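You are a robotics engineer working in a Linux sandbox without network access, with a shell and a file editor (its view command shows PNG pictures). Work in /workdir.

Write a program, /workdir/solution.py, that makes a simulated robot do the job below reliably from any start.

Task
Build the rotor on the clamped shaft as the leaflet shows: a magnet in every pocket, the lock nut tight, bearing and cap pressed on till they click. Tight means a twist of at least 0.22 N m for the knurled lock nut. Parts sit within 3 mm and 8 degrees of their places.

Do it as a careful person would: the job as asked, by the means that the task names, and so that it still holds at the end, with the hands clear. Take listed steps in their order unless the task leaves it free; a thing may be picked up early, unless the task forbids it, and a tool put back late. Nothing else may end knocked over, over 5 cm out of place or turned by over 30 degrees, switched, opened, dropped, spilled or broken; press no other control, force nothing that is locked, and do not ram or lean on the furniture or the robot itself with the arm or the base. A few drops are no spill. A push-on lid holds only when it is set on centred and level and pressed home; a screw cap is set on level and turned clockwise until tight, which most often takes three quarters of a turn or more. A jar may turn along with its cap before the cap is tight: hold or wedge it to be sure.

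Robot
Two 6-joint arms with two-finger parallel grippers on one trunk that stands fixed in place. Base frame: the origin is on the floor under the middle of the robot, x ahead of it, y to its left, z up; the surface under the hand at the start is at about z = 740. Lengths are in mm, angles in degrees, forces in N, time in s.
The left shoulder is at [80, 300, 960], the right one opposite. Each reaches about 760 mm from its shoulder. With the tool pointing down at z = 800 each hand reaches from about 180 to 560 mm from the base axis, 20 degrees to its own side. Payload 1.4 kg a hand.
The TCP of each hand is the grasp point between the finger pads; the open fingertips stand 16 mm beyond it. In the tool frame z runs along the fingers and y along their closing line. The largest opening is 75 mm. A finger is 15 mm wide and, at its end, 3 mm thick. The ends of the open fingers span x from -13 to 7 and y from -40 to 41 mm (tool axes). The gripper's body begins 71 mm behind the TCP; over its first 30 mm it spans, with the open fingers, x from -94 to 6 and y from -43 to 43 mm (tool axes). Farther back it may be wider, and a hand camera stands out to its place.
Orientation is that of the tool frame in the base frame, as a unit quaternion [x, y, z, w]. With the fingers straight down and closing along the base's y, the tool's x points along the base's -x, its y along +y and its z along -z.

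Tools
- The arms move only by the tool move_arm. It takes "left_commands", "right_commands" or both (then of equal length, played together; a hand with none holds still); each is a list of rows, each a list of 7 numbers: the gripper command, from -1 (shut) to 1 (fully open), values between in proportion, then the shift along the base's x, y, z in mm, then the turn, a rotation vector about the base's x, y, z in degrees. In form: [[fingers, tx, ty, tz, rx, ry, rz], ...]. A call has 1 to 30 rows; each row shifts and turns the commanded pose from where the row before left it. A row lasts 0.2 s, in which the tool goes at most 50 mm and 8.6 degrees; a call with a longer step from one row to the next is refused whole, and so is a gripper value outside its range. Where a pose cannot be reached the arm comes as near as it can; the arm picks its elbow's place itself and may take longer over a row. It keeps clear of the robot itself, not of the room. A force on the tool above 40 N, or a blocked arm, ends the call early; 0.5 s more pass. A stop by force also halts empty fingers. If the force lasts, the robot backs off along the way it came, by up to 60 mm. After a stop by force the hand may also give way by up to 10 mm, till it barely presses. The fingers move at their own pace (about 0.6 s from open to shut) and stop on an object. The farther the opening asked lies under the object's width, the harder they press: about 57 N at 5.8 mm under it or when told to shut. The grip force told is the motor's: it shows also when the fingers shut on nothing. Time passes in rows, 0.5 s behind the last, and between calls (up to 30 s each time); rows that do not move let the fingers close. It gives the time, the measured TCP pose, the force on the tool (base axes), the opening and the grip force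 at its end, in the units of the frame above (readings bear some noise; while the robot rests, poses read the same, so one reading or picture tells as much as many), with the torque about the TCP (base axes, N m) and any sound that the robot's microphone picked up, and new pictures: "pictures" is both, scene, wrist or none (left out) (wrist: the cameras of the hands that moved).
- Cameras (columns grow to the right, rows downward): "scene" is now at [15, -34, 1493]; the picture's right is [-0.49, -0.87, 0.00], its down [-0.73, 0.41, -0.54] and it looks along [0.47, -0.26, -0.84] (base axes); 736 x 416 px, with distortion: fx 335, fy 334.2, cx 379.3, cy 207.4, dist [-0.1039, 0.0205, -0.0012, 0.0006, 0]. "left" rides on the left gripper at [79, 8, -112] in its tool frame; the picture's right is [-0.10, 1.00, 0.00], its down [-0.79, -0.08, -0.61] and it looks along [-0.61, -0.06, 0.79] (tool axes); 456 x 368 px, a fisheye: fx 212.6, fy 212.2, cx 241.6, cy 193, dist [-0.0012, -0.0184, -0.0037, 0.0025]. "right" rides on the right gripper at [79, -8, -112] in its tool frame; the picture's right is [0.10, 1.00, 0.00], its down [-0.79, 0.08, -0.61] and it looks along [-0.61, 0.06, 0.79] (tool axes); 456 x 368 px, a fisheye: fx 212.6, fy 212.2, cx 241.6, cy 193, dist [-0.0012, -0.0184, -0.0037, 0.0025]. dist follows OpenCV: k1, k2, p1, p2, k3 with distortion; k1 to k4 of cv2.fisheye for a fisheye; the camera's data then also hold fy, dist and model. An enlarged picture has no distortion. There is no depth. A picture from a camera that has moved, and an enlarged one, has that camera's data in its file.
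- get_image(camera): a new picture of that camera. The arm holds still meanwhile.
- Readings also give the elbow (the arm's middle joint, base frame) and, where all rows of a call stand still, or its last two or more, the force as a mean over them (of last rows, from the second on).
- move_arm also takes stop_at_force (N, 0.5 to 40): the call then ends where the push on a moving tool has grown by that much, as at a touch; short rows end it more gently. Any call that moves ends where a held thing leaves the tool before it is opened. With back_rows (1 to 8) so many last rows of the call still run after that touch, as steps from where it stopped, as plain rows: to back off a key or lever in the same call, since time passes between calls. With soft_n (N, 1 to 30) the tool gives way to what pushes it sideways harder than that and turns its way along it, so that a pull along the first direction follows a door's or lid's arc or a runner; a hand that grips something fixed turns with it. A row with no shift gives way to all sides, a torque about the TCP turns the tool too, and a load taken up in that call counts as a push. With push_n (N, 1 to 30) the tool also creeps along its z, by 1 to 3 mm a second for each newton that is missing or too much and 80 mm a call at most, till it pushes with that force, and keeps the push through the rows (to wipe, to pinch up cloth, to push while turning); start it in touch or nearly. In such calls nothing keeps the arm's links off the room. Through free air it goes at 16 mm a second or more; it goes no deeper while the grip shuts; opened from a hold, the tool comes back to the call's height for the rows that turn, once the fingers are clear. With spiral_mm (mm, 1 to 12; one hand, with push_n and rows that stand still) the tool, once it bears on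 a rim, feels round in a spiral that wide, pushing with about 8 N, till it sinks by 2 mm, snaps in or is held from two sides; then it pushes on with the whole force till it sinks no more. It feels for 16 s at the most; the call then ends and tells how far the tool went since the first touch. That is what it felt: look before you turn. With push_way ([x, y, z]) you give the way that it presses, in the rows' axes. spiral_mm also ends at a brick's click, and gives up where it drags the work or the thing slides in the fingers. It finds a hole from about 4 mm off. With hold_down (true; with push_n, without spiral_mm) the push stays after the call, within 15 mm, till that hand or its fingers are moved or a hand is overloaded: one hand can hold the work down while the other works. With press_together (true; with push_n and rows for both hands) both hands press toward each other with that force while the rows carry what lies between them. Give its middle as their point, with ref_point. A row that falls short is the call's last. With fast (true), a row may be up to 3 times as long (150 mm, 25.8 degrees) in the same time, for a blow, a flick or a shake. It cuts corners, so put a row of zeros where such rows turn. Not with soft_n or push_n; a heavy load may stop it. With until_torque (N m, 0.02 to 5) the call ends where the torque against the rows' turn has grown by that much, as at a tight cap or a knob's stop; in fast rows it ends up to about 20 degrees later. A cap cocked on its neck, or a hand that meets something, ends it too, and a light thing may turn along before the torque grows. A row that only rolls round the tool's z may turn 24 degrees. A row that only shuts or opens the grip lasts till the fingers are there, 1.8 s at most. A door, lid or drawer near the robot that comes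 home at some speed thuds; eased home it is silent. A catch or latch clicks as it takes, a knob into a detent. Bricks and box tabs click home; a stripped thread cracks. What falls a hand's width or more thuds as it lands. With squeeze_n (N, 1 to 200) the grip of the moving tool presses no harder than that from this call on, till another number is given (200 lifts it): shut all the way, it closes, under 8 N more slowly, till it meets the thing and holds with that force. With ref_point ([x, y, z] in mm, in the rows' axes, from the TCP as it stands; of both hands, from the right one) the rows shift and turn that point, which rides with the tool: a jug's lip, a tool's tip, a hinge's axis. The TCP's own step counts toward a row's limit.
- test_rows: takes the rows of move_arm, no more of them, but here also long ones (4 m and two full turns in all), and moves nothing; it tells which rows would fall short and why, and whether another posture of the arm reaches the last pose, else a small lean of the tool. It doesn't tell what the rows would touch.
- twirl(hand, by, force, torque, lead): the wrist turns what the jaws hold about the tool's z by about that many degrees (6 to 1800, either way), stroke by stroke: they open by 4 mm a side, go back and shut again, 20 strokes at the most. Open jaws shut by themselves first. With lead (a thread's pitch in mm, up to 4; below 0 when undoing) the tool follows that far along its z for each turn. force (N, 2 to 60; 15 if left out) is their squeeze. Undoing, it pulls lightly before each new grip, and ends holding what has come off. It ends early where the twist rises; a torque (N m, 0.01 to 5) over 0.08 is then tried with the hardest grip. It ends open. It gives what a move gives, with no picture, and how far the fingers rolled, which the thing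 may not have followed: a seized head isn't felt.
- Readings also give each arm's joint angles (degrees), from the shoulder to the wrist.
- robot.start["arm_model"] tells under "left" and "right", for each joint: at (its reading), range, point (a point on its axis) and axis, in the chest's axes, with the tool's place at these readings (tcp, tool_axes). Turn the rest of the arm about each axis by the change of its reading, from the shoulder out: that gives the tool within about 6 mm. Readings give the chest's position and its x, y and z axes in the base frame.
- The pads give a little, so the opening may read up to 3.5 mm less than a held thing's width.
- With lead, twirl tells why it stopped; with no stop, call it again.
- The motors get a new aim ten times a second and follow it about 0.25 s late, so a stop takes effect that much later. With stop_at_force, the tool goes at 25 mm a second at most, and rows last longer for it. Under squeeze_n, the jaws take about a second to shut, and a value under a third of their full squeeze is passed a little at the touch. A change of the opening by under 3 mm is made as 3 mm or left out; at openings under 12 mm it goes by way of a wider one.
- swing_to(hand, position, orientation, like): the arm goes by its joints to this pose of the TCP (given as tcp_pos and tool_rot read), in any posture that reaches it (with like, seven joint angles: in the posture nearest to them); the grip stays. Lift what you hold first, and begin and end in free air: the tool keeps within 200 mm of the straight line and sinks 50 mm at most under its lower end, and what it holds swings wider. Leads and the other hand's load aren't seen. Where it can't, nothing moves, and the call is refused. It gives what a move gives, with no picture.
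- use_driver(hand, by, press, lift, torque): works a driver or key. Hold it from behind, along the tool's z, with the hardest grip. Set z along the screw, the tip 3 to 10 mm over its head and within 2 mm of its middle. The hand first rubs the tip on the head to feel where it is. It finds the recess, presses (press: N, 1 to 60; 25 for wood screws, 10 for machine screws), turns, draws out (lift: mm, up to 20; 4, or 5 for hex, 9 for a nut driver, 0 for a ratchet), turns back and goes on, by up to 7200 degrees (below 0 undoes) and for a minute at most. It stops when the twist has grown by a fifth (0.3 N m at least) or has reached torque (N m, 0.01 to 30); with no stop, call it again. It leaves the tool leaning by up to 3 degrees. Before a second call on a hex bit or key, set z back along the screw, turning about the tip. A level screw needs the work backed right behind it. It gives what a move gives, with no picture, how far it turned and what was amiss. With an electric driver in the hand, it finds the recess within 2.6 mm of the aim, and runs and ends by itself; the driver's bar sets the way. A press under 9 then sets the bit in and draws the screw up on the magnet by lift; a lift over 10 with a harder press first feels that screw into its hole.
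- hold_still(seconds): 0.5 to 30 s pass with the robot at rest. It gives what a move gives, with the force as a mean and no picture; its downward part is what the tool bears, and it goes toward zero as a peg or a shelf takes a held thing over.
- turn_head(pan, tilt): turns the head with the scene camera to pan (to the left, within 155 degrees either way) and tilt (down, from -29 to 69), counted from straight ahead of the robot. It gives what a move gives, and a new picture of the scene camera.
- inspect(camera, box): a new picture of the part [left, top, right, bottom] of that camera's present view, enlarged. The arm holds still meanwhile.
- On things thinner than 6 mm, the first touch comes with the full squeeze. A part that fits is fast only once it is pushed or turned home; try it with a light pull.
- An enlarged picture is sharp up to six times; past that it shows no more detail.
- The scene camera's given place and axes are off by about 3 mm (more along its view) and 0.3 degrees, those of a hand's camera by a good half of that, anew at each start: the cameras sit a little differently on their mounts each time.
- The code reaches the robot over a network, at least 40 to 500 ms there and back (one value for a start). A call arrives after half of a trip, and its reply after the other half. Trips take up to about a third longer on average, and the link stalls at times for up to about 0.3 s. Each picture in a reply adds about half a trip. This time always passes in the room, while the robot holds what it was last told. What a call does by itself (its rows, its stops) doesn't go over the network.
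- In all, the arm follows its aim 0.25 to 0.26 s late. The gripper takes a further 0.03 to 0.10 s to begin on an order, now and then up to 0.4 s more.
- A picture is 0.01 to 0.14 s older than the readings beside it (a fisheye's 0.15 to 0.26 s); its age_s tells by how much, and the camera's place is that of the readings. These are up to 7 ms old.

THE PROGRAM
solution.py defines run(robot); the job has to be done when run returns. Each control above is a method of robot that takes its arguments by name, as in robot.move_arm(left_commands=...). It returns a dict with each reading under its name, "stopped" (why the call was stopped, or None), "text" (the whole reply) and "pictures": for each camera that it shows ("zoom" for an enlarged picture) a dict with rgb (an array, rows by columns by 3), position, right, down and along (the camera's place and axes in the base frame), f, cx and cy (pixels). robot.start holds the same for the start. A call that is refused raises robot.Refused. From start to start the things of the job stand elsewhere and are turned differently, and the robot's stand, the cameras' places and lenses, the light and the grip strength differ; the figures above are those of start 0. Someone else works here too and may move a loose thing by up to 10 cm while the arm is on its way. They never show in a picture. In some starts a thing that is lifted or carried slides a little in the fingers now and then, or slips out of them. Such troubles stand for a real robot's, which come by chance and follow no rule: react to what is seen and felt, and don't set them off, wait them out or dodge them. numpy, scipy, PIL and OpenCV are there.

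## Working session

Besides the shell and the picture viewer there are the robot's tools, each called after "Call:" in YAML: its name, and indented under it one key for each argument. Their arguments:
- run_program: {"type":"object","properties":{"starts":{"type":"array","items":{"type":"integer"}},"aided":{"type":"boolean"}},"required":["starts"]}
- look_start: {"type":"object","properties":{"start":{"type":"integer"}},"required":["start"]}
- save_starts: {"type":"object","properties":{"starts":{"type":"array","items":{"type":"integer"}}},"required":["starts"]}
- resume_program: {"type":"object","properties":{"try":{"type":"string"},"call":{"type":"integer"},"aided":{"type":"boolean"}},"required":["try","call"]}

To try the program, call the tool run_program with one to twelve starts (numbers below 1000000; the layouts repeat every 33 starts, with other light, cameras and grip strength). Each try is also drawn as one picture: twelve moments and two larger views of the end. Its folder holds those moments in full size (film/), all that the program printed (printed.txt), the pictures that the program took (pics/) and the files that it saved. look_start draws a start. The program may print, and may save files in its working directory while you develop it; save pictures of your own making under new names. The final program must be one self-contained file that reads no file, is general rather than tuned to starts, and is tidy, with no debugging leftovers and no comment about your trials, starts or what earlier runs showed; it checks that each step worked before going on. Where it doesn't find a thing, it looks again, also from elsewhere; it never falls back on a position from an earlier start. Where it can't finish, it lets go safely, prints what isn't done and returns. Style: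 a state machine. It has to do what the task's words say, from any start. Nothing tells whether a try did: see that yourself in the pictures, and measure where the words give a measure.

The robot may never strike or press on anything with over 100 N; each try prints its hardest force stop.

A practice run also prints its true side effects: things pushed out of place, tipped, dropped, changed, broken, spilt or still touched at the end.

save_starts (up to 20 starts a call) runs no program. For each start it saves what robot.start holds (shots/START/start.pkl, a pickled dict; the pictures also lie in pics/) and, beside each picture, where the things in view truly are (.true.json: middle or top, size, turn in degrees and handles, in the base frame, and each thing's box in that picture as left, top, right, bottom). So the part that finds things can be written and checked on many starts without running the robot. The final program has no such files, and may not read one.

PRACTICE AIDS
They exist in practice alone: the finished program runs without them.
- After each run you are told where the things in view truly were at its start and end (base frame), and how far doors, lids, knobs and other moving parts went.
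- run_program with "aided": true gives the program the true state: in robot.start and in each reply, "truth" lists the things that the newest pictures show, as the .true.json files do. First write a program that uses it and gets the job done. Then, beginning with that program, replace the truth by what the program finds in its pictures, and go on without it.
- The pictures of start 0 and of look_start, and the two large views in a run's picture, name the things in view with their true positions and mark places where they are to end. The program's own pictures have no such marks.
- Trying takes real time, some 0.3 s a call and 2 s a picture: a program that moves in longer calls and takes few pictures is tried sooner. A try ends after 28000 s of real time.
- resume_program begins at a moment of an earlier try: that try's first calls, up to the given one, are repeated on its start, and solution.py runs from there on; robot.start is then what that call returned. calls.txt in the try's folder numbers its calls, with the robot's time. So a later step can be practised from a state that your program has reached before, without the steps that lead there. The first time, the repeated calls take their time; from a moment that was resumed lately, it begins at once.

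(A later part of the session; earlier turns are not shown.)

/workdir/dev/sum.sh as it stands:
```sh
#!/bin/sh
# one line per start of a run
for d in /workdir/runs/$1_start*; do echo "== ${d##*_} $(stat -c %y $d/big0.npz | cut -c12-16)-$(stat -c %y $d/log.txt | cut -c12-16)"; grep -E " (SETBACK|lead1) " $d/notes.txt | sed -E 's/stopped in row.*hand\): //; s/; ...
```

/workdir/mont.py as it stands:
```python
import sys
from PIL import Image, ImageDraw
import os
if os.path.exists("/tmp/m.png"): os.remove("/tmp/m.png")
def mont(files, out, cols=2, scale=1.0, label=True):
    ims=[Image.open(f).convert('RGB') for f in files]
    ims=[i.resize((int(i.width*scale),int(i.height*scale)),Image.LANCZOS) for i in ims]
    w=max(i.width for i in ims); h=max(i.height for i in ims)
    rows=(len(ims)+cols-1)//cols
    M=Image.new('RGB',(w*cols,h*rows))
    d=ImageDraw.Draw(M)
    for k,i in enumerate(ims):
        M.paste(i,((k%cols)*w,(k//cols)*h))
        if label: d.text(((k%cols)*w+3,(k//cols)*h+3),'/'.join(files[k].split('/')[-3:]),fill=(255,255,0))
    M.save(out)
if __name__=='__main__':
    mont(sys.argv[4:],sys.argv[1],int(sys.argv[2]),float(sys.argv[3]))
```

Call:
run_program:
  starts: [70,71,72,74,75,76,81,82]

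```text
start 70: the program ran to its end; ended at 2130 s after 957 calls; force stops 0; side effects: none; picture: runs/067_start70/film.png
truly, at the start (base frame, mm): balance disc middle [485.0, -173.0, 759.0], turned -88.0 degrees; rotor core middle [450.0, -550.0, 753.0], turned -142.0 degrees; magnet block middle [553.0, 281.0, 759.0], turned -120.0 degrees; magnet block middle [530.0, 241.0, 759.0], turned -120.0 degrees; magnet block middle [507.0, 201.0, 759.0], turned -120.0 degrees; magnet block middle [484.0, 161.0, 759.0], turned -120.0 degrees; magnet block middle [600.0, 254.0, 759.0], turned -120.0 degrees; magnet block middle [578.0, 214.0, 759.0], turned -120.0 degrees; balance disc middle [489.0, -268.0, 759.0], turned -88.0 degrees; rotor core middle [524.0, -367.0, 758.0], turned 84.0 degrees; magnet block middle [555.0, 174.0, 759.0], turned -120.0 degrees; magnet block middle [532.0, 134.0, 759.0], turned -120.0 degrees; magnet block middle [648.0, 227.0, 759.0], turned -120.0 degrees; magnet block middle [625.0, 187.0, 759.0], turned -120.0 degrees; magnet block middle [603.0, 147.0, 759.0], turned -120.0 degrees; magnet block middle [580.0, 107.0, 759.0], turned -120.0 degrees
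truly, at the end (base frame, mm): balance disc middle [455.0, -30.0, 786.0], turned -122.0 degrees; rotor core middle [455.0, -30.0, 802.0], turned -91.0 degrees; magnet block middle [443.0, -11.0, 827.0], turned -148.0 degrees; magnet block middle [466.0, -50.0, 802.0], turned 30.0 degrees; magnet block middle [433.0, -30.0, 802.0], turned -91.0 degrees; magnet block middle [444.0, -11.0, 802.0], turned -151.0 degrees; magnet block middle [444.0, -50.0, 827.0], turned 152.0 degrees; balance disc middle [455.0, -30.0, 843.0], turned -67.0 degrees; rotor core middle [455.0, -30.0, 828.0], turned -88.0 degrees; magnet block middle [465.0, -10.0, 827.0], turned 152.0 degrees; magnet block middle [477.0, -30.0, 827.0], turned -88.0 degrees; knurled lock nut middle [455.0, -30.0, 852.0], turned 84.0 degrees; red-sealed bearing middle [455.0, -30.0, 866.0], turned -137.0 degrees; encoder cap middle [455.0, -30.0, 880.0], turned 162.0 degrees
left 0 setbacks 0

start 71: the program ran to its end; ended at 1726 s after 888 calls; force stops 0; side effects: none; picture: runs/067_start71/film.png
truly, at the start (base frame, mm): balance disc middle [521.0, -267.0, 759.0], turned -90.0 degrees; rotor core middle [313.0, -110.0, 753.0], turned -64.0 degrees; magnet block middle [381.0, 150.0, 759.0], turned -81.0 degrees; magnet block middle [388.0, 105.0, 759.0], turned -81.0 degrees; magnet block middle [395.0, 60.0, 759.0], turned -81.0 degrees; magnet block middle [403.0, 14.0, 759.0], turned -81.0 degrees; magnet block middle [435.0, 159.0, 759.0], turned -81.0 degrees; magnet block middle [443.0, 114.0, 759.0], turned -81.0 degrees; balance disc middle [521.0, -362.0, 759.0], turned -90.0 degrees; rotor core middle [390.0, -429.0, 756.0], turned -120.0 degrees; magnet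 block middle [450.0, 68.0, 759.0], turned -81.0 degrees; magnet block middle [457.0, 23.0, 759.0], turned -81.0 degrees; magnet block middle [490.0, 168.0, 759.0], turned -81.0 degrees; magnet block middle [497.0, 122.0, 759.0], turned -81.0 degrees; magnet block middle [504.0, 77.0, 759.0], turned -81.0 degrees; magnet block middle [511.0, 32.0, 759.0], turned -81.0 degrees
truly, at the end (base frame, mm): balance disc middle [455.0, -80.0, 786.0], turned -9.0 degrees; rotor core middle [455.0, -80.0, 828.0], turned -88.0 degrees; magnet block middle [444.0, -99.0, 827.0], turned -28.0 degrees; magnet block middle [477.0, -80.0, 802.0], turned -91.0 degrees; magnet block middle [467.0, -99.0, 827.0], turned -148.0 degrees; magnet block middle [465.0, -99.0, 802.0], turned -151.0 degrees; magnet block middle [466.0, -60.0, 827.0], turned -27.0 degrees; magnet block middle [432.0, -81.0, 827.0], turned -88.0 degrees; balance disc middle [455.0, -80.0, 843.0], turned -20.0 degrees; rotor core middle [455.0, -80.0, 802.0], turned -91.0 degrees; magnet block middle [477.0, -79.0, 827.0], turned -89.0 degrees; magnet block middle [466.0, -61.0, 802.0], turned -30.0 degrees; magnet block middle [432.0, -80.0, 802.0], turned -91.0 degrees; magnet block middle [443.0, -61.0, 827.0], turned -148.0 degrees; magnet block middle [443.0, -100.0, 802.0], turned -30.0 degrees; knurled lock nut middle [455.0, -80.0, 852.0], turned -151.0 degrees
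left 0 setbacks 0

start 72: the program ran to its end; ended at 1917 s after 954 calls; force stops 0; side effects: none; picture: runs/067_start72/film.png
truly, at the start (base frame, mm): balance disc middle [533.0, -291.0, 759.0], turned -86.0 degrees; rotor core middle [593.0, 0.0, 753.0], turned 39.0 degrees; magnet block middle [359.0, 220.0, 759.0], turned -72.0 degrees; magnet block middle [373.0, 176.0, 759.0], turned -72.0 degrees; magnet block middle [387.0, 133.0, 759.0], turned -72.0 degrees; magnet block middle [402.0, 89.0, 759.0], turned -72.0 degrees; magnet block middle [411.0, 237.0, 759.0], turned -72.0 degrees; magnet block middle [425.0, 194.0, 759.0], turned -72.0 degrees; balance disc middle [541.0, -386.0, 759.0], turned -86.0 degrees; rotor core middle [340.0, -483.0, 753.0], turned 100.0 degrees; magnet block middle [439.0, 150.0, 759.0], turned -72.0 degrees; magnet block middle [454.0, 106.0, 759.0], turned -72.0 degrees; magnet block middle [463.0, 254.0, 759.0], turned -72.0 degrees; magnet block middle [477.0, 211.0, 759.0], turned -72.0 degrees; magnet block middle [492.0, 167.0, 759.0], turned -72.0 degrees; magnet block middle [506.0, 123.0, 759.0], turned -72.0 degrees
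truly, at the end (base frame, mm): balance disc middle [455.0, -80.0, 786.0], turned -109.0 degrees; rotor core middle [455.0, -80.0, 828.0], turned -89.0 degrees; magnet block middle [444.0, -61.0, 828.0], turned -149.0 degrees; magnet block middle [477.0, -80.0, 828.0], turned -89.0 degrees; magnet block middle [477.0, -82.0, 802.0], turned -94.0 degrees; magnet block middle [466.0, -99.0, 828.0], turned -149.0 degrees; magnet block middle [464.0, -100.0, 802.0], turned -154.0 degrees; magnet block middle [466.0, -60.0, 828.0], turned -29.0 degrees; balance disc middle [455.0, -79.0, 843.0], turned -96.0 degrees; rotor core middle [455.0, -80.0, 802.0], turned -95.0 degrees; magnet block middle [442.0, -99.0, 802.0], turned -33.0 degrees; magnet block middle [468.0, -62.0, 802.0], turned -34.0 degrees; magnet block middle [444.0, -99.0, 828.0], turned -29.0 degrees; magnet block middle [445.0, -60.0, 802.0], turned -154.0 degrees; magnet block middle [432.0, -79.0, 802.0], turned -94.0 degrees; knurled lock nut middle [455.0, -80.0, 852.0], turned 47.0 degrees
left 0 setbacks 0

start 74: the program ran to its end; ended at 2047 s after 946 calls; force stops 0; side effects: none; picture: runs/067_start74/film.png
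truly, at the start (base frame, mm): balance disc middle [577.0, -179.0, 759.0], turned -65.0 degrees; rotor core middle [381.0, -16.0, 753.0], turned -140.0 degrees; magnet block middle [391.0, 274.0, 759.0], turned -113.0 degrees; magnet block middle [373.0, 231.0, 759.0], turned -113.0 degrees; magnet block middle [355.0, 189.0, 759.0], turned -113.0 degrees; magnet block middle [337.0, 147.0, 759.0], turned -113.0 degrees; magnet block middle [442.0, 252.0, 759.0], turned -113.0 degrees; magnet block middle [424.0, 210.0, 759.0], turned -113.0 degrees; balance disc middle [617.0, -266.0, 759.0], turned -65.0 degrees; rotor core middle [363.0, -200.0, 753.0], turned -23.0 degrees; magnet block middle [406.0, 167.0, 759.0], turned -113.0 degrees; magnet block middle [388.0, 125.0, 759.0], turned -113.0 degrees; magnet block middle [492.0, 230.0, 759.0], turned -113.0 degrees; magnet block middle [474.0, 188.0, 759.0], turned -113.0 degrees; magnet block middle [456.0, 146.0, 759.0], turned -113.0 degrees; magnet block middle [438.0, 104.0, 759.0], turned -113.0 degrees
truly, at the end (base frame, mm): balance disc middle [505.0, -30.0, 786.0], turned -46.0 degrees; rotor core middle [505.0, -30.0, 828.0], turned -89.0 degrees; magnet block middle [483.0, -29.0, 802.0], turned -93.0 degrees; magnet block middle [493.0, -11.0, 828.0], turned -149.0 degrees; magnet block middle [483.0, -30.0, 827.0], turned -89.0 degrees; magnet block middle [527.0, -31.0, 802.0], turned -93.0 degrees; magnet block middle [493.0, -49.0, 802.0], turned 147.0 degrees; magnet block middle [516.0, -11.0, 828.0], turned 151.0 degrees; balance disc middle [505.0, -30.0, 843.0], turned -33.0 degrees; rotor core middle [505.0, -30.0, 802.0], turned -93.0 degrees; magnet block middle [515.0, -50.0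, 802.0], turned -153.0 degrees; magnet block middle [528.0, -30.0, 827.0], turned -89.0 degrees; magnet block middle [495.0, -10.0, 802.0], turned -152.0 degrees; magnet block middle [494.0, -49.0, 827.0], turned -30.0 degrees; magnet block middle [516.0, -49.0, 827.0], turned 31.0 degrees; magnet block middle [517.0, -11.0, 802.0], turned -34.0 degrees
left 0 setbacks 0

start 75: the program ran to its end; ended at 1632 s after 889 calls; force stops 0; side effects: none; picture: runs/067_start75/film.png
truly, at the start (base frame, mm): balance disc middle [490.0, -131.0, 759.0], turned -90.0 degrees; rotor core middle [637.0, -189.0, 753.0], turned -101.0 degrees; magnet block middle [412.0, 356.0, 759.0], turned -67.0 degrees; magnet block middle [430.0, 314.0, 759.0], turned -67.0 degrees; magnet block middle [448.0, 271.0, 759.0], turned -67.0 degrees; magnet block middle [466.0, 229.0, 759.0], turned -67.0 degrees; magnet block middle [463.0, 378.0, 759.0], turned -67.0 degrees; magnet block middle [481.0, 335.0, 759.0], turned -67.0 degrees; balance disc middle [490.0, -226.0, 759.0], turned -90.0 degrees; rotor core middle [620.0, -86.0, 753.0], turned -32.0 degrees; magnet block middle [499.0, 293.0, 759.0], turned -67.0 degrees; magnet block middle [516.0, 250.0, 759.0], turned -67.0 degrees; magnet block middle [514.0, 399.0, 759.0], turned -67.0 degrees; magnet block middle [532.0, 356.0, 759.0], turned -67.0 degrees; magnet block middle [549.0, 314.0, 759.0], turned -67.0 degrees; magnet block middle [567.0, 272.0, 759.0], turned -67.0 degrees
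truly, at the end (base frame, mm): balance disc middle [455.0, 70.0, 786.0], turned -59.0 degrees; rotor core middle [455.0, 70.0, 828.0], turned -89.0 degrees; magnet block middle [467.0, 51.0, 802.0], turned -149.0 degrees; magnet block middle [444.0, 50.0, 802.0], turned 151.0 degrees; magnet block middle [443.0, 89.0, 827.0], turned -149.0 degrees; magnet block middle [432.0, 69.0, 802.0], turned -89.0 degrees; magnet block middle [465.0, 90.0, 802.0], turned -28.0 degrees; magnet block middle [477.0, 70.0, 827.0], turned -89.0 degrees; balance disc middle [455.0, 70.0, 843.0], turned -50.0 degrees; rotor core middle [455.0, 70.0, 802.0], turned -88.0 degrees; magnet block middle [443.0, 89.0, 802.0], turned -148.0 degrees; magnet block middle [477.0, 71.0, 802.0], turned -89.0 degrees; magnet block middle [445.0, 50.0, 827.0], turned 152.0 degrees; magnet block middle [466.0, 89.0, 827.0], turned -29.0 degrees; magnet block middle [467.0, 51.0, 827.0], turned -149.0 degrees; knurled lock nut middle [455.0, 70.0, 852.0], turned 72.0 degrees
left 0 setbacks 0

start 76: the program ran to its end; ended at 3387 s after 1415 calls; force stops 0; side effects: none; picture: runs/067_start76/film.png
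truly, at the start (base frame, mm): balance disc middle [653.0, 262.0, 759.0], turned -44.0 degrees; rotor core middle [580.0, 215.0, 758.0], turned -132.0 degrees; magnet block middle [200.0, 355.0, 759.0], turned -66.0 degrees; magnet block middle [219.0, 313.0, 759.0], turned -66.0 degrees; magnet block middle [213.0, 462.0, 759.0], turned -66.0 degrees; magnet block middle [231.0, 420.0, 759.0], turned -66.0 degrees; balance disc middle [721.0, 196.0, 759.0], turned -44.0 degrees; rotor core middle [454.0, 120.0, 753.0], turned 85.0 degrees; magnet block middle [250.0, 378.0, 759.0], turned -66.0 degrees; magnet block middle [269.0, 336.0, 759.0], turned -66.0 degrees; magnet block middle [263.0, 484.0, 759.0], turned -66.0 degrees; magnet block middle [282.0, 442.0, 759.0], turned -66.0 degrees; magnet block middle [300.0, 400.0, 759.0], turned -66.0 degrees; magnet block middle [319.0, 358.0, 759.0], turned -66.0 degrees; knurled lock nut middle [541.0, 395.0, 746.0], turned -25.0 degrees; red-sealed bearing middle [350.0, 244.0, 744.0], turned -97.0 degrees
truly, at the end (base frame, mm): balance disc middle [449.0, 336.0, 787.0], turned -140.0 degrees; rotor core middle [449.0, 336.0, 802.0], turned -43.0 degrees; magnet block middle [162.0, 447.0, 759.0], turned -67.0 degrees; magnet block middle [427.0, 341.0, 802.0], turned 77.0 degrees; magnet block middle [433.0, 321.0, 827.0], turned -46.0 degrees; magnet block middle [464.0, 352.0, 802.0], turned -43.0 degrees; magnet block middle [427.0, 342.0, 827.0], turned -107.0 degrees; balance disc middle [721.0, 196.0, 759.0], turned -44.0 degrees; rotor core middle [449.0, 335.0, 828.0], turned -46.0 degrees; magnet block middle [455.0, 314.0, 802.0], turned -164.0 degrees; magnet block middle [465.0, 351.0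, 827.0], turned -45.0 degrees; magnet block middle [470.0, 330.0, 802.0], turned -105.0 degrees; magnet block middle [454.0, 314.0, 828.0], turned -166.0 degrees; magnet block middle [470.0, 329.0, 827.0], turned -106.0 degrees; magnet block middle [433.0, 320.0, 802.0], turned -44.0 degrees; knurled lock nut middle [541.0, 395.0, 746.0], turned -25.0 degrees
left 5 setbacks 10

start 81: the program ran to its end; ended at 2083 s after 1129 calls; force stops 0; side effects: none; picture: runs/067_start81/film.png
truly, at the start (base frame, mm): balance disc middle [571.0, -67.0, 759.0], turned -90.0 degrees; rotor core middle [378.0, -93.0, 753.0], turned 144.0 degrees; magnet block middle [416.0, 412.0, 759.0], turned -129.0 degrees; magnet block middle [387.0, 376.0, 759.0], turned -129.0 degrees; magnet block middle [358.0, 341.0, 759.0], turned -129.0 degrees; magnet block middle [458.0, 377.0, 759.0], turned -129.0 degrees; balance disc middle [571.0, -162.0, 759.0], turned -90.0 degrees; rotor core middle [670.0, -108.0, 753.0], turned -6.0 degrees; magnet block middle [429.0, 341.0, 759.0], turned -129.0 degrees; magnet block middle [400.0, 306.0, 759.0], turned -129.0 degrees; magnet block middle [530.0, 378.0, 759.0], turned -129.0 degrees; magnet block middle [501.0, 342.0, 759.0], turned -129.0 degrees; magnet block middle [472.0, 307.0, 759.0], turned -129.0 degrees; magnet block middle [443.0, 271.0, 759.0], turned -129.0 degrees; knurled lock nut middle [540.0, -380.0, 746.0], turned 152.0 degrees; red-sealed bearing middle [354.0, -170.0, 744.0], turned 10.0 degrees
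truly, at the end (base frame, mm): balance disc middle [505.0, 120.0, 786.0], turned -141.0 degrees; rotor core middle [505.0, 120.0, 828.0], turned -93.0 degrees; magnet block middle [527.0, 119.0, 827.0], turned 87.0 degrees; magnet block middle [482.0, 123.0, 802.0], turned -95.0 degrees; magnet block middle [514.0, 100.0, 802.0], turned -155.0 degrees; magnet block middle [492.0, 101.0, 827.0], turned 147.0 degrees; balance disc middle [505.0, 120.0, 843.0], turned -66.0 degrees; rotor core middle [505.0, 120.0, 802.0], turned -96.0 degrees; magnet block middle [527.0, 118.0, 802.0], turned -95.0 degrees; magnet block middle [517.0, 139.0, 827.0], turned 147.0 degrees; magnet block middle [495.0, 140.0, 802.0], turned -155.0 degrees; magnet block middle [515.0, 100.0, 827.0], turned -153.0 degrees; knurled lock nut middle [505.0, 120.0, 852.0], turned -32.0 degrees; red-sealed bearing middle [505.0, 120.0, 866.0], turned -38.0 degrees; encoder cap middle [505.0, 120.0, 880.0], turned 176.0 degrees; magnet holder middle [441.0, 361.0, 747.0], turned -129.0 degrees
left 0 setbacks 0

start 82: the program ran to its end; ended at 2186 s after 1074 calls; force stops 0; side effects: none; picture: runs/067_start82/film.png
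truly, at the start (base frame, mm): balance disc middle [571.0, -67.0, 759.0], turned -90.0 degrees; rotor core middle [393.0, 34.0, 753.0], turned -41.0 degrees; magnet block middle [437.0, 446.0, 759.0], turned -119.0 degrees; magnet block middle [415.0, 406.0, 759.0], turned -119.0 degrees; magnet block middle [392.0, 366.0, 759.0], turned -119.0 degrees; magnet block middle [369.0, 326.0, 759.0], turned -119.0 degrees; magnet block middle [485.0, 419.0, 759.0], turned -119.0 degrees; magnet block middle [463.0, 379.0, 759.0], turned -119.0 degrees; balance disc middle [571.0, -162.0, 759.0], turned -90.0 degrees; rotor core middle [624.0, 75.0, 753.0], turned -110.0 degrees; magnet block middle [440.0, 339.0, 759.0], turned -119.0 degrees; magnet block middle [417.0, 299.0, 759.0], turned -119.0 degrees; magnet block middle [533.0, 392.0, 759.0], turned -119.0 degrees; magnet block middle [510.0, 352.0, 759.0], turned -119.0 degrees; magnet block middle [488.0, 312.0, 759.0], turned -119.0 degrees; magnet block middle [465.0, 272.0, 759.0], turned -119.0 degrees
truly, at the end (base frame, mm): balance disc middle [505.0, 120.0, 786.0], turned -149.0 degrees; rotor core middle [505.0, 120.0, 802.0], turned -89.0 degrees; magnet block middle [494.0, 101.0, 802.0], turned 151.0 degrees; magnet block middle [527.0, 121.0, 802.0], turned -89.0 degrees; magnet block middle [493.0, 139.0, 827.0], turned -148.0 degrees; balance disc middle [505.0, 121.0, 843.0], turned -51.0 degrees; rotor core middle [505.0, 120.0, 828.0], turned -89.0 degrees; magnet block middle [493.0, 139.0, 802.0], turned -149.0 degrees; magnet block middle [516.0, 101.0, 802.0], turned -149.0 degrees; magnet block middle [482.0, 119.0, 827.0], turned -89.0 degrees; magnet block middle [516.0, 139.0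, 802.0], turned -29.0 degrees; knurled lock nut middle [505.0, 120.0, 852.0], turned -3.0 degrees; red-sealed bearing middle [505.0, 120.0, 866.0], turned 86.0 degrees; encoder cap middle [505.0, 120.0, 880.0], turned -29.0 degrees; magnet holder middle [449.0, 360.0, 747.0], turned -120.0 degrees
left 0 setbacks 0
```

```bash
cd /workdir; dev/sum.sh 067 10
```

```text
== start70 03:29-04:14
850 the right arm was stopped: the held thing left the tool
== start71 03:29-04:08
== start72 03:29-04:18
== start74 03:28-04:17
== start75 03:29-04:01
== start76 03:29-04:36
359 the core is not where it was
384 lead1 core 1.00 [397 177 741 y54 t-0,0]
604 the grip on the magnet missed
628 lead1 magnet 0.20 [661 266 738 y-129 t-22,-40]
634 lead1 magnet 0.37 [712 189 748 y172 t13,55]
640 lead1 magnet 0.47 [439 297 753 y40 t38,-41]
646 lead1 magnet 0.39 [238 487 756 y38 t52,23]
653 lead1 magnet 0.56 [160 453 764 y24 t23,-52]
661 lead1 magnet 0.36 [182 365 755 y24 t24,-51]
676 lead1 magnet 0.24 [428 392 748 y114 t50,27]
== start81 03:29-04:31
61 the right arm was stopped: the held thing left the tool
87 lead1 nut 0.99 [515 -521 741 y-0 t1,0]
122 the right arm was stopped: the held thing left the tool
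147 lead1 core 1.00 [671 -108 736 y16 t0,0]
159 the right arm was stopped: the held thing left the tool
187 lead1 core 1.00 [671 -110 736 y19 t0,0]
266 something is in the way of the left hand
544 the left arm was stopped: the held thing left the tool
569 lead1 core 1.00 [414 -78 742 y12 t-0,0]
== start82 03:29-04:25
1005 the bearing does not go onto the shaft
```

```bash
cd /workdir; w(){ awk -v a=$2 -v b=$3 '$1>=a && $1<=b' runs/067_start$1/notes.txt | cut -c1-130; echo; }; w 76 590 605; grep -E "^(59[6-9]|60[0-6]) " runs/067_start76/log.txt | cut -c1-190; awk '$1>=605' runs/067_start76/notes.txt | grep -E "SETBACK|plan magnet|see mag|grip |channel|lead1 magnet 0.[5-9]|tray" | cut -c1-140 | tail -62
```

```text
591 core 0.94 [0.2 -0.2 0.1 y-1.2 t0.1,-0.2]
591 rim 0 1.00
591 == place_done 6
592 == choose 5
592 plan magnet 13.39 left [1.7 0.0 31.9 y180.0 t-9.9,0.0] [169.0 442.0 746.0 y24.8 t-0.0,0.0] 4 False
592 == approach 5
595 see magnet 0.59 [-4.2 -1.5 -0.0 y-0.4 t-0.0,-0.3]
595 == pick 5
600 see magnet 0.26 [-0.2 -0.4 -0.0 y0.1 t-0.0,0.3]
604 grip 0.00 [6.3 2.2 0.5 y0.0 t0.0,0.0] [-0.4 -0.4  0.5]
604 SETBACK the grip on the magnet missed
604 == recover 5

596 t1228 move_ l n1 g-0.20 [0.1, -3.2, 0.0, 0.3, 0.1, -0.4]  p[171.6, 445.0, 860.0] F[1.0, 1.8, -0.7] T[-0.04, 0.0, 0.0] w29.6 
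597 t1229 move_ l n3 g-0.20 [0.0, 0.2, -35.3, 0.0, -0.0, -0.0]  p[173.1, 446.2, 826.7] F[0.4, 0.3, 0.3] T[0.01, -0.03, -0.02] w29.6 
598 t1230 move_ l n3 g-0.20 [-1.1, -1.1, -17.3, -0.2, 0.1, -0.1]  p[171.3, 445.5, 808.5] F[0.3, -1.8, -1.0] T[-0.03, -0.02, 0.01] w29.6 
599 t1232 move_ l n3 g-0.20 [-1.2, -0.6, -12.0, 0.1, 0.1, 0.0]  p[170.8, 444.9, 796.4] F[0.0, -0.8, 0.3] T[0.0, 0.05, 0.0] w29.6 
601 t1233 move_ l n3 g-0.20 [-2.3, -0.2, -8.0, 0.1, -0.2, 0.0]  p[168.9, 443.7, 788.7] F[0.3, -0.5, 1.2] T[0.0, -0.01, 0.01] w29.6 
602 t1234 move_ l n3 g-0.20 [0.2, 5.3, -5.0, 0.9, -0.8, -0.0]  p[169.2, 448.7, 783.4] F[0.8, 0.3, 0.6] T[0.01, 0.05, 0.03] w29.6 
603 t1235 move_ l n2 g-0.20 [-0.1, -1.1, -0.4, -0.3, 0.4, -0.0]  p[168.4, 447.5, 782.1] F[-0.5, -1.0, 0.8] T[-0.03, -0.01, 0.0] w29.6 
604 t1236 move_ l n1 g-1.00 [0.0, 0.0, 0.0, 0.0, 0.0, 0.0]  p[168.0, 447.6, 782.3] F[-0.4, -0.4, 0.5] T[-0.02, -0.02, -0.03] w0.0 
605 t1237 move_ l n1 g-1.00 [3.8, -0.0, 2.8, 0.1, -0.1, 0.0]  p[171.7, 448.5, 784.3] F[-0.2, -0.4, 0.1] T[0.0, 0.01, 0.0] w0.0 
606 t1238 move_ l n4 g-1.00 [5.0, 3.8, 18.2, 0.5, -0.6, -0.1]  p[174.8, 451.9, 801.4] F[0.9, -0.4, -2.1] T[0.04, 0.01, 0.03] w0.0 
817 lead1 magnet 0.70 [165.2 446.3 747.0 y24.0 t1.7,0.9]
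842 plan magnet 26.99 left [5.0 0.0 32.0 y180.0 t-28.6,0.0] [164.9 447.3 745.9 y23.1 t0.0,0.0] 4 True
844 see magnet 0.46 [4.1 6.6 0.1 y2.0 t-0.0,-0.1]
844 SETBACK the magnet is not where it was
862 tray [248.6 402.8 740.0 y24.1 t-0.0,0.1]
880 channel 0.33 0.52 [-7.9 1.6 -0.1 y0.1 t0.0,-0.1] [-12.1 -9.2 0.9 y-0.3 t-0.0,-0.1]
892 channel 0.64 0.76 [-4.1 -0.6 -0.3 y-0.3 t0.0,-0.1] [-2.4 -1.0 -0.6 y-0.8 t-0.1,-0.1]
892 lead1 magnet 0.80 [166.2 446.7 745.2 y23.3 t-0.0,-0.0]
898 channel 0.58 0.73 [-2.8 1.5 -0.3 y-3.0 t0.0,-0.1] [-2.1 -0.0 -0.6 y-0.8 t-0.1,-0.1]
898 lead1 magnet 0.75 [166.6 446.6 745.2 y23.2 t-0.0,-0.0]
936 plan magnet 32.94 left [5.0 0.0 32.0 y180.0 t-28.6,0.0] [166.2 446.7 745.2 y23.3 t-0.0,-0.0] 4 True
938 see magnet 0.46 [3.3 7.4 0.1 y0.2 t-0.0,-0.0]
938 SETBACK the magnet is not where it was
956 tray [248.6 402.9 740.0 y24.1 t-0.0,0.1]
974 channel 0.48 0.48 [-6.2 -7.0 1.7 y-0.7 t-0.1,-0.1] [-12.6 -7.0 0.2 y-0.6 t-0.0,-0.1]
974 lead1 magnet 0.57 [264.5 496.9 752.2 y-156.3 t-10.5,-5.0]
988 channel 0.52 0.70 [-3.1 -0.7 -0.7 y-5.3 t-0.1,-0.2] [-3.6 0.3 0.0 y-0.6 t0.1,-0.1]
988 lead1 magnet 0.69 [165.4 445.8 746.7 y24.1 t0.7,2.1]
996 channel 0.52 0.70 [-3.2 -1.4 -0.8 y-4.6 t-0.1,-0.2] [-3.6 -0.5 -0.1 y-0.7 t0.1,-0.1]
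996 lead1 magnet 0.64 [165.6 445.0 745.3 y24.9 t-1.5,6.8]
1034 plan magnet 2.69 left [0.0 -0.0 31.0 y-0.0 t-0.0,0.0] [264.5 496.9 752.2 y-156.3 t-10.5,-5.0] 4 False
1036 see magnet 0.59 [22.3 -2.5 4.3 y0.3 t-11.6,-0.1]
1041 see magnet 0.62 [2.8 1.3 -0.0 y-0.4 t0.0,-0.2]
1044 grip 0.00 [-0.3 -0.4 -1.0 y0.0 t0.0,0.0] [0.6 0.4 0.3]
1044 SETBACK the grip on the magnet missed
1062 tray [248.6 402.9 740.0 y24.1 t-0.0,0.1]
1080 channel 0.33 0.48 [-6.8 1.3 -0.5 y-0.0 t-0.0,-0.1] [-12.2 -7.8 0.3 y-0.3 t-0.0,-0.1]
1093 channel 0.48 0.71 [-3.2 -0.2 -0.4 y-7.1 t-0.1,-0.2] [-3.4 1.4 -0.0 y-1.0 t0.4,-0.1]
1093 lead1 magnet 0.70 [164.7 447.6 745.8 y23.1 t0.3,0.2]
1099 channel 0.64 0.73 [-3.0 -1.1 -0.7 y-6.0 t-0.1,-0.2] [-2.8 0.3 0.3 y-1.0 t0.3,-0.1]
1099 lead1 magnet 0.78 [165.3 447.8 746.1 y23.0 t0.3,0.2]
1124 plan magnet 38.59 left [5.0 0.0 32.0 y180.0 t-28.6,0.0] [165.4 447.8 746.1 y23.0 t0.0,0.0] 4 True
1127 see magnet 0.46 [3.6 6.1 0.0 y0.8 t-0.0,-0.0]
1127 SETBACK the magnet is not where it was
1144 tray [248.6 402.9 740.0 y24.0 t-0.0,0.1]
1162 channel 0.36 0.45 [-7.8 1.3 0.1 y-0.1 t-0.0,-0.1] [-11.6 -7.7 0.2 y-0.4 t-0.0,-0.1]
1174 channel 0.58 0.73 [-3.2 -0.2 -0.3 y-3.3 t0.0,-0.1] [-2.4 -1.6 -0.4 y-0.6 t-0.1,-0.2]
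1174 lead1 magnet 0.75 [166.3 446.5 745.4 y23.4 t-0.0,-0.0]
1180 channel 0.64 0.73 [-3.1 1.0 -0.3 y-3.7 t0.1,-0.1] [-2.3 0.1 -0.4 y-0.7 t-0.1,-0.2]
1180 lead1 magnet 0.78 [166.3 446.9 745.4 y23.3 t-0.1,-0.1]
1225 plan magnet 44.83 left [5.0 0.0 32.0 y180.0 t-28.6,0.0] [166.3 446.8 745.4 y23.3 t-0.0,-0.0] 4 True
1227 see magnet 0.46 [3.0 7.4 0.1 y0.2 t-0.0,-0.0]
1227 SETBACK the magnet is not where it was
1245 tray [248.6 402.9 740.0 y24.0 t-0.0,0.2]
1263 channel 0.41 0.41 [-12.6 -6.7 0.1 y-0.4 t-0.0,-0.2] [-6.0 -7.2 0.7 y-0.9 t-0.1,-0.1]
1263 lead1 magnet 0.56 [263.1 492.8 742.8 y22.8 t-6.5,-0.5]
1277 channel 0.48 0.70 [-3.2 -0.4 -0.7 y-5.5 t-0.1,-0.2] [-3.8 0.5 0.2 y-0.6 t0.1,-0.1]
1277 lead1 magnet 0.70 [165.0 446.0 746.9 y24.2 t1.1,2.1]
1285 channel 0.58 0.67 [-2.9 -2.2 -0.8 y-4.7 t-0.1,-0.2] [-3.5 -0.4 -0.3 y-3.9 t0.0,-0.1]
1285 lead1 magnet 0.71 [165.1 445.9 747.3 y24.2 t1.2,2.1]
1323 plan magnet 5.93 left [-0.0 -0.9 31.5 y-90.0 t0.0,5.0] [263.1 492.8 742.8 y22.8 t-6.5,-0.5] 4 False
1325 see magnet 0.52 [6.0 -0.1 0.5 y1.2 t0.9,-2.2]
1325 SETBACK the magnet is not where it was
1343 tray [248.6 402.9 740.0 y24.1 t-0.0,0.2]
1361 channel 0.39 0.48 [-7.0 1.6 -0.5 y0.0 t-0.0,-0.1] [-11.7 -8.0 0.0 y-0.6 t-0.0,-0.1]
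1374 channel 0.48 0.73 [-3.2 -0.3 -0.7 y-5.9 t-0.1,-0.2] [-3.7 1.4 0.0 y-1.0 t0.4,-0.1]
1374 lead1 magnet 0.71 [164.4 447.5 745.8 y23.1 t0.3,0.2]
1380 channel 0.52 0.73 [-3.4 -1.6 -0.5 y-7.5 t-0.2,-0.3] [-3.6 -0.1 0.2 y-1.1 t0.3,-0.1]
1380 lead1 magnet 0.72 [164.6 447.4 746.0 y23.0 t0.3,0.2]
1405 plan magnet 51.01 left [5.0 0.0 32.0 y180.0 t-28.6,0.0] [164.6 447.4 746.0 y23.0 t0.0,0.0] 4 True
1407 see magnet 0.49 [4.7 6.3 0.5 y1.3 t-0.0,-0.1]
1407 SETBACK the magnet is not where it was
```

```bash
cd /workdir; ls runs/067_start76/sh | grep -E "^(0595|0600|0844|0892|0938)" | grep jpg; python mont.py /tmp/m.png 4 0.7 runs/067_start76/sh/0595_see.jpg runs/067_start76/sh/0600_see.jpg runs/067_start76/sh/0938_see.jpg runs/067_start76/sh/0892_lead1.jpg 2>/dev/null || python dev/mont.py /tmp/m.png 4 0.7 runs/067_start76/sh/0595_see.jpg runs/067_start76/sh/0600_see.jpg runs/067_start76/sh/0938_see.jpg runs/067_start76/sh/0892_lead1.jpg; sed -n 1,215p src/p6_bench.py
```

```text
0595_see.jpg
0600_see.jpg
0844_see.jpg
0892_lead0.jpg
0892_lead1.jpg
0938_see.jpg
# ------------------------------------------------------------------ planning
# A grip table holds a cost for each arm, lean and facing; it is infinite where that grip cannot be had.

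LEANS = np.r_[-30, -20, -10:56:5]
FACINGS = np.arange(0, 360, 10)
HOVER = 40.0
RELAY_COST = 5.0
RESCUE_PLAY = 9
LANDING = np.array([0.3, 5.5, 0.0])  # where a magnet's leading corner is set down in its pocket
FLANGE, SHOULDER, THREAD, SEAT, TIP = 44.0, 104.5, 121.5, 132.5, 141.5
SHAFT_STEPS = [(23.8, 22), (14, FLANGE), (9, SHOULDER), (6, THREAD), (5, SEAT), (3, TIP)]


def grip_pose(kind, facing, lean):
    """The tool's pose in the frame of a part that it grips near its fingertips."""
    corner = 6.5 * (abs(np.sin(np.radians(lean))) + np.cos(np.radians(lean)))
    return tool_pose([0, 0, kind.grip + corner], facing, lean) @ shift(z=-10)


def gap_between(points, cylinders):
    """The least gap between points and upright cylinders; it is told up to 20 mm."""
    low, high = points.min(0) - 20, points.max(0) + 20
    near = (np.maximum(low[:2] - cylinders[:, :2], cylinders[:, :2] - high[:2]).max(1) < cylinders[:, 2])
    cylinders = cylinders[near & (cylinders[:, 3] > low[2])]
    points = points[points[:, 2] < cylinders[:, 3].max(initial=0) + 20]
    aside = np.hypot(points[:, :1] - cylinders[:, 0], points[:, 1:2] - cylinders[:, 1]) - cylinders[:, 2]
    return np.maximum(aside, points[:, 2:] - cylinders[:, 3]).min(initial=20.0)


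class Entry:
    """How a magnet is tipped, away from the shaft and endways, so that one corner goes first into its pocket."""

    def __init__(self, grip, end):
        self.tips, self.depth = ((16, 12), 12) if MAGNET.width(grip) < 9 else ((12, 7), 7)
        self.mirror = np.array([1, end, 1])
        self.corner = self.mirror * [2.5, 9, 0]

    def pose(self, corner=(2.5, 9, 0), tipped=1.0):
        """The magnet in its pocket's frame, with that corner at the given point."""
        return (shift(*self.mirror * corner) @ rot_y(self.tips[0] * tipped)
                @ rot_x(-self.mirror[1] * self.tips[1] * tipped) @ shift(*-self.corner))


class Thing:
    """A loose part. A magnet that has not been moved yet has a slot, which is its pose in the tray's frame."""

    def __init__(self, kind, pose, slot=None):
        self.kind, self.pose, self.slot, self.relays = kind, pose, slot, 0

    @property
    def middle(self):
        return self.kind.middle(self.pose)

    @property
    def fallen(self):
        return tilt_of(self.pose) > (12 if self.kind is MAGNET else 35)

    def cylinder(self):
        corners = self.kind.corners(self.pose)
        return [*self.middle[:2], np.hypot(*(corners - self.middle)[:, :2].T).max(), corners[:, 2].max()]


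class Place:
    """Where a part is to go: its kind, the height of the stack before it, and a magnet's pocket."""

    def __init__(self, kind, stack, pocket=None):
        self.kind, self.stack, self.pocket = kind, stack, pocket


class Move:
    """A thing's way to its place, or to a spot on the bench from where another grip takes it on."""

    def __init__(self, cost, arm, grip, thing, place, relay):
        self.cost, self.arm, self.grip, self.thing, self.place, self.relay = cost, arm, grip, thing, place, relay
        self.tries, self.checks, self.seated_grip, self.at_pocket = 0, 0, None, False


class Bench:
    """What stands on the bench, as upright cylinders, and the leaflet as a wall that leans back."""

    def __init__(self, head, plate):
        self.head, self.plate = head, plate
        self.things, self.pegs, self.tray, self.misses = [], [], [], []
        self.stack = FLANGE
        view = head.view
        x, y = np.meshgrid(np.arange(view.width), np.arange(view.height))
        corner, right, down = (view.on_level(pixel, TABLE) for pixel in ([0, 0], [1, 0], [0, 1]))
        front = [(point - pos(plate)) @ plate[:3, 0] for point in (corner, right, down)]
        wall = head.beyond & (front[0] + x * (front[1] - front[0]) + y * (front[2] - front[0]) < -100)
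        self.wall = (cv2.distanceTransform((~wall).astype(np.uint8), cv2.DIST_L2, 3)
                     - cv2.distanceTransform(wall.astype(np.uint8), cv2.DIST_L2, 3))

    def rotor(self, stack):
        """Rows of x, y, radius and top."""
        steps = SHAFT_STEPS + [(CORE.radius, stack)] * (stack > FLANGE)
        return np.array([[*pos(self.plate)[:2], radius, TABLE + top] for radius, top in steps])

    def set_tray(self, pose):
        rows = [(x, y, 30, 6) for x in (-30, 30) for y in range(-63, 64, 42)]
        rows += [(x, y, radius, 14) for x, radius in ((-57, 10), (0, 8), (57, 10)) for y in range(-84, 85, 7)]
        rows += [(x, y, 3, 14) for x in range(-48, 49, 4) for y in (-91, 91)]
        self.tray = [[*apply(pose, [x, y, 0])[:2], radius, TABLE + top] for x, y, radius, top in rows]

    def cylinders(self, stack, without=None, berth=5.0):
        rows = [[*apply(self.plate, [x, y, 0])[:2], 22, TABLE + 12]
                for x in range(-32, 33, 32) for y in range(-42, 43, 28)]
        rows += [thing.cylinder() for thing in self.things if thing is not without]
        rows += [[*shoulder(side)[:2], 85, 1100] for side in (1, -1)]
        return np.vstack([self.rotor(stack) + [0, 0, berth, 0.6 * berth], rows + self.pegs + self.tray])

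    def hulls(self):
        """Points round each known thing and each step of the rotor."""
        hulls = [thing.kind.corners(thing.pose) for thing in self.things]
        for (x, y, radius, top), low in zip(self.rotor(self.stack), [10, 22, FLANGE, SHOULDER, THREAD, SEAT, FLANGE]):
            hulls.append(np.vstack([ring(radius, z, ANY, 0)[:, :3] + [x, y, 0] for z in (TABLE + low, top)]))
        return [np.vstack([hull + 3 * way for way in (*np.eye(3), *-np.eye(3))]) for hull in hulls]

    def clearance(self, tool, hand, cylinders, floor):
        """The least gap of the hand's points. The fingertips may touch what is no higher than floor."""
        view, points, tips = self.head.view, apply(tool, hand), hand[:, 2] > 5
        at = view.pixels(np.c_[points[:, :2], np.full(len(points), TABLE)]).astype(int)
        wall = self.wall[np.clip(at[:, 1], 0, view.height - 1), np.clip(at[:, 0], 0, view.width - 1)]
        return min(gap_between(points[tips], cylinders[cylinders[:, 3] > floor]), gap_between(points[~tips], cylinders),
                   (wall + 0.15 * (points[:, 2] - TABLE)).min(), points[~tips, 2].min() - TABLE + 1)

    def unhidden(self, eye, points, stack):
        """Whether the rotor leaves the view of all these points free."""
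        rays = np.linspace(np.tile(eye, (len(points), 1)), points, 40)[:-1].reshape(-1, 3)
        return gap_between(rays, self.rotor(stack)) > 0

    def in_sight(self, eye, kind, pose, stack):
        return self.unhidden(eye, apply(pose, ring(0.8 * kind.radius, kind.height, ANY, 0, 6)[:, :3]), stack)

    def awkwardness(self, arm, tools, opening=None, cylinders=None, least=3.0, floor=TABLE):
        """The cost of a row of tool poses. The last is the highest, and the hand must be able to come down to it."""
        if arm.margin(tools[-1]) < 2:
            return np.inf
        margin, above = min(map(arm.margin, tools)), arm.column(tools[-1], 50.0)
        if margin < 2 or any(tool is None for tool in above):
            return np.inf
        cost = (max(0, 15 - margin) / 5) ** 2
        if cylinders is None:
            return cost
        hand = hand_points(opening, arm.side)
        firsts = [raised(tool, -sink) for tool in (tools[0], forward(arm.side, arm.joints_for(tools[0])))
                  for sink in (0, 8)]
        depths = [trunk_depth(tool, hand) for tool in firsts + tools[1:]]
        if max(depths[:4]) > 2 or max(depths) > 30:
            return np.inf
        gap = min(self.clearance(tool, hand, cylinders, floor) for tool in tools + above)
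        return cost + max(depths) / 3 + max(0, 4 * least + 5 - gap) / 3 if gap >= least else np.inf

    def resting_cost(self, arm, kind, pose, grip, stack, thing=None):
        """The cost of taking a part from the bench, or of standing it there."""
        tools = [pose @ grip, raised(pose @ grip, HOVER)]
        cost = self.awkwardness(arm, tools, kind.opening, self.cylinders(stack, thing))
        if np.isfinite(cost):
            eye = pos(tools[1] @ arm.mount)
            cost += 8 * (not self.in_sight(eye, kind, pose, stack)) + behind_trunk(eye, pos(pose)) / 3
            tips = apply(tools[0], [[x, way * kind.opening / 2, 16] for x in (-5, 6.5) for way in (1, -1)])
            cost += max(0.0, kind.corners(pose)[:, 2].min() - tips[:, 2].min() - 4) + self.distrust(tools[0])
        return cost

    def distrust(self, tool):
        """The added cost of a grip like one that has failed."""
        return 6 * sum(np.abs(step_between(miss, tool)).max() < 18 for miss in self.misses)

    def lookouts(self, arms, point, distances=(100, 140, 180), offset=0):
        """An arm, and two poses from which its camera sees a point from different sides; or None."""
        pairs, cylinders = [], self.cylinders(self.stack)
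        for arm in arms:
            views = []
            for turn in range(offset - 110, 111, 20):
                for distance, lean in itertools.product(distances, (10, 25, 40)):
                    view = tool_pose(point, arm.radial(point) + turn, lean) @ shift(z=-distance)
                    cost, eye = self.awkwardness(arm, [view], 75, cylinders, 8.0), pos(view @ arm.mount)
                    if np.isfinite(cost):
                        hidden = behind_trunk(eye, point) / 6 + sum(not self.unhidden(eye, [point + aside], self.stack)
                                                                    for aside in ring(9, 4, ANY, 0, 4)[:, :3])
                        views.append((cost / 2 + distance / 40 + lean / 20 + 3 * hidden, unit(eye - point), view))
            for (cost, ray, view), (more, other_ray, other) in itertools.combinations(views, 2):
                apart = np.degrees(np.arccos(min(ray @ other_ray, 1.0)))
                pairs.append((cost + more + max(0.0, 42 - apart) / 3, arm, [view, other]))
        return min(pairs, key=lambda pair: pair[0])[1:] if pairs else None

    def viewpoint(self, arm, thing, grip):
        """A pose over a thing from which to look at it. A magnet is best made out where its face shows."""
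        if thing.fallen:
            lookouts = self.lookouts([arm], thing.middle)
            if lookouts is None:
                raise Setback("the %s cannot be looked at" % thing.kind.name)
            return lookouts[1][0]
        if thing.kind is not MAGNET:
            return raised(thing.pose @ grip, HOVER)
        over, ways = raised(thing.pose @ grip, 75), []
        if MAGNET.width(grip) < 9:
            ways = [[raised(thing.pose @ rot_z(part * turn) @ grip, 75) for part in (0.3, 0.6, 1)]
                    for turn in (45, -45, 30, -30)]
        elif abs(unit(pos(inv(thing.pose) @ over @ arm.mount))[0]) < 0.2:
            ways = [[shift(*-ahead * unit(over[:3, 0] * [1, 1, 0])) @ over] for ahead in (70, 50)]
        for views in ways:
            if (np.isfinite(self.awkwardness(arm, views, MAGNET.opening, self.cylinders(self.stack), 6.0))
                    and self.in_sight(pos(views[-1] @ arm.mount), MAGNET, thing.pose, self.stack)):
                return views[-1]
        return arm.within_reach(over)

    def seat_of(self, place):
        """A magnet's pose over its pocket, or any other part's pose on the stack."""
        if place.kind is MAGNET:
            return self.plate @ rot_z(60 * place.pocket) @ shift(POCKET_RADIUS, 0, place.stack)
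        return self.plate @ shift(z=place.stack)

    def entries(self, arm, place, grip):
        """The ways to bring a magnet into its pocket as (cost, entry), the cheapest first."""
        options = []
```

View /tmp/m.png

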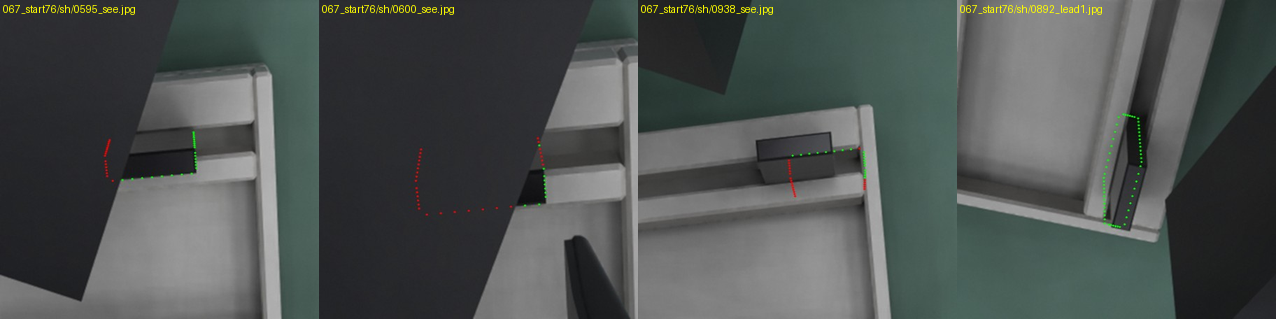

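```bash
cd /workdir; grep -n "def magnet_edges" -A22 src/p3_parts.py; grep -n "def find_part" -A26 src/p3_parts.py; grep -n "^def refit" -A10 src/p3_parts.py | head -14; grep -n "^def fit" -A48 src/p2_vision.py
```

```text
85:def magnet_edges(eye, held=False):
86-    """What the fingers, or else the tray's walls, leave in sight of a glossy magnet that stands."""
87-    edges = magnet_outline(eye, BRIGHT, 0.15)
88-    across = np.abs(edges[:, 3:5] @ unit(eye[:2])) + np.abs(edges[:, 5]) < 0.5
89-    if held:
90-        edges[across, 9:] = ANY, 0
91-        free = across | (edges[:, 2] < 13)
92-        return edges[free] if free.sum() >= 8 else edges
93-    if abs(eye[0]) > 0.15 * np.linalg.norm(eye) or abs(eye[1]) < 0.15 * np.linalg.norm(eye):
94-        return edges[edges[:, 2] >= 8]
95-    way = np.sign(eye[1])
96-    edges[across & (edges[:, 2] > 13), 10] = 0
97-    return np.vstack([edges[across | (edges[:, 2] >= 8)],
98-                      line([-2, 9 * way, 25.3], [2, 9 * way, 25.3], [0, way, 0], BRIGHT, -1)])
99-
100-
101-def tray_outline(eye):
102-    return box_outline([67, 93.5, 7], eye, GREEN, 12.0)
103-
104-
105-def tray_edges(eye):
106-    slots = [shift(*slot) @ shift(z=6) for slot in TRAY_SLOTS]
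107-    magnets = np.vstack([placed(slot, box_outline([2.5, 9, 13], eye - pos(slot), BRIGHT, 6.0)) for slot in slots])
209:def find_part(shot, kind, guess, reach, rise=3.0):
210-    """Finds a part that rests within reach of guess, level or tilted over an edge."""
211-    def near(pose):
212-        turns = (-8, 0, 8) if kind is MAGNET else kind.yaws
213-        return candidates(shot, kind, [pose @ rot_z(turn) for turn in turns], reach, 2.5)[0][1]
214-
215-    level, sigma = kind.squared(guess, 45), [5, 5, rise, 0.5, 0.5, 5]
216-    match = refit(shot, kind, near(level), sigma)
217-    if kind is not MAGNET and match.share < 0.8:
218-        match = max(match, refit(shot, kind, near(raised(level, 3 * rise)), sigma), key=lambda other: other.share)
219-    starts = [near(guess)] if tilt_of(guess) > 3.5 else []
220-    if kind not in (DISC, MAGNET):
221-        starts.append(match.pose)
222-        if match.share < 0.8:
223-            starts += [near(match.pose @ rot_z(way) @ rot_y(11) @ rot_z(-way)) for way in range(0, 360, 60)]
224-    for start in starts:
225-        tilted = refit(shot, kind, refit(shot, kind, start, [5, 5, rise, 4, 4, 5]).pose, [2, 2, rise / 3, 2, 2, 2])
226-        if tilt_of(tilted.pose) > 3.5 and tilted.share >= match.share:
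227-            match = tilted
228-    if kind is CORE:
229-        match.pose = turned_to_mark(shot, match.pose)
230-    return match
231-
232-
233-def stances(kind):
234-    """Turns of a part that cover the ways in which it can come to rest."""
235-    if kind is MAGNET:
196:def refit(shot, kind, pose, sigma, prior=None, edges=None):
197-    """Fits a part that is known to a few pixels. A round part keeps its yaw."""
198-    sigma = [*sigma[:5], sigma[5] if len(kind.yaws) > 1 else 1e-3]
199-    edges = kind.edges(shot.eye(pose)) if edges is None else edges
200-    return fit(shot, edges, pose, sigma, (10, 7, 5, 3, 2, 2), prior, 0.55 if kind is NUT else 0.2)
201-
202-
203-def turned_to_mark(shot, core):
204-    """The core's pose, turned by sixths so that its x points along the red mark."""
205-    turns = [core @ rot_z(60 * k) for k in range(6)]
206-    return max(turns, key=lambda pose: shot.sample(apply(pose, [[x, 0, 26] for x in (11, 13, 15)]))[:, RED].sum())
--
271:def refit_fallen(shot, kind, prior, sigma):
272-    pose = prior
173:def fit(shot, edges, pose, sigma, reaches=(6, 4, 3, 2, 2), prior=None, slack=0.15):
174-    """Fits a model's pose to a shot.
175-
176-    sigma is how far the pose may be from prior, along and about its own axes; slack is how rough the edges are.
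177-    """
178-    near = max(1.3, slack * shot.scale(pos(pose)))
179-    prior = pose if prior is None else prior
180-    stiffness = np.diag(1 / np.asarray(sigma, float) ** 2)
181-    state = step_between(np.eye(4), inv(prior) @ pose)
182-
183-    def pose_at(x):
184-        return prior @ nudge(np.eye(4), x)
185-
186-    for reach in reaches:
187-        found, normal, trust = shot.probe(placed(pose_at(state), edges), max(reach, math.ceil(near)))
188-
189-        def misses(x):
190-            return ((shot.pixels(apply(pose_at(x), edges[:, :3])) - found) * normal).sum(1)
191-
192-        miss = misses(state)
193-        jacobian = np.stack([(misses(state + 1e-3 * e) - miss) / 1e-3 for e in np.eye(6)], 1)
194-        change = np.zeros(6)
195-        for _ in range(6):
196-            weight = trust / (1 + ((miss + jacobian @ change) / max(0.55 * near, 0.3 * reach)) ** 2) ** 2
197-            normal_matrix = (jacobian * weight[:, None]).T @ jacobian + stiffness
198-            change = -np.linalg.solve(normal_matrix, jacobian.T @ (weight * miss) + stiffness @ state)
199-        state = state + change
200-        hits = (trust > 0) & (np.abs(miss + jacobian @ change) < near)
201-    return Match(pose_at(state), hits.mean(), hits)
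202-
203-
204-def search(shot, edges, pose, reach, blur=2.0, count=1, apart=20):
205-    """Slides the model over the shot, level with pose. Gives the best places as (score, pose)."""
206-    score, xs, ys = shot.votes(placed(pose, edges), reach, blur)
207-    middle = apply(pose, edges[:, :3].mean(0))
208-    found = []
209-    for _ in range(count):
210-        j, i = np.unravel_index(score.argmax(), score.shape)
211-        moved = shot.on_level(shot.pixels(middle)[0] + [xs[i], ys[j]], middle[2])
212-        found.append((float(score[j, i]), shift(*(moved - middle)) @ pose))
213-        score[np.hypot(xs[None] - xs[i], ys[:, None] - ys[j]) < apart] = -1.0
214-    return found
215-
216-
```

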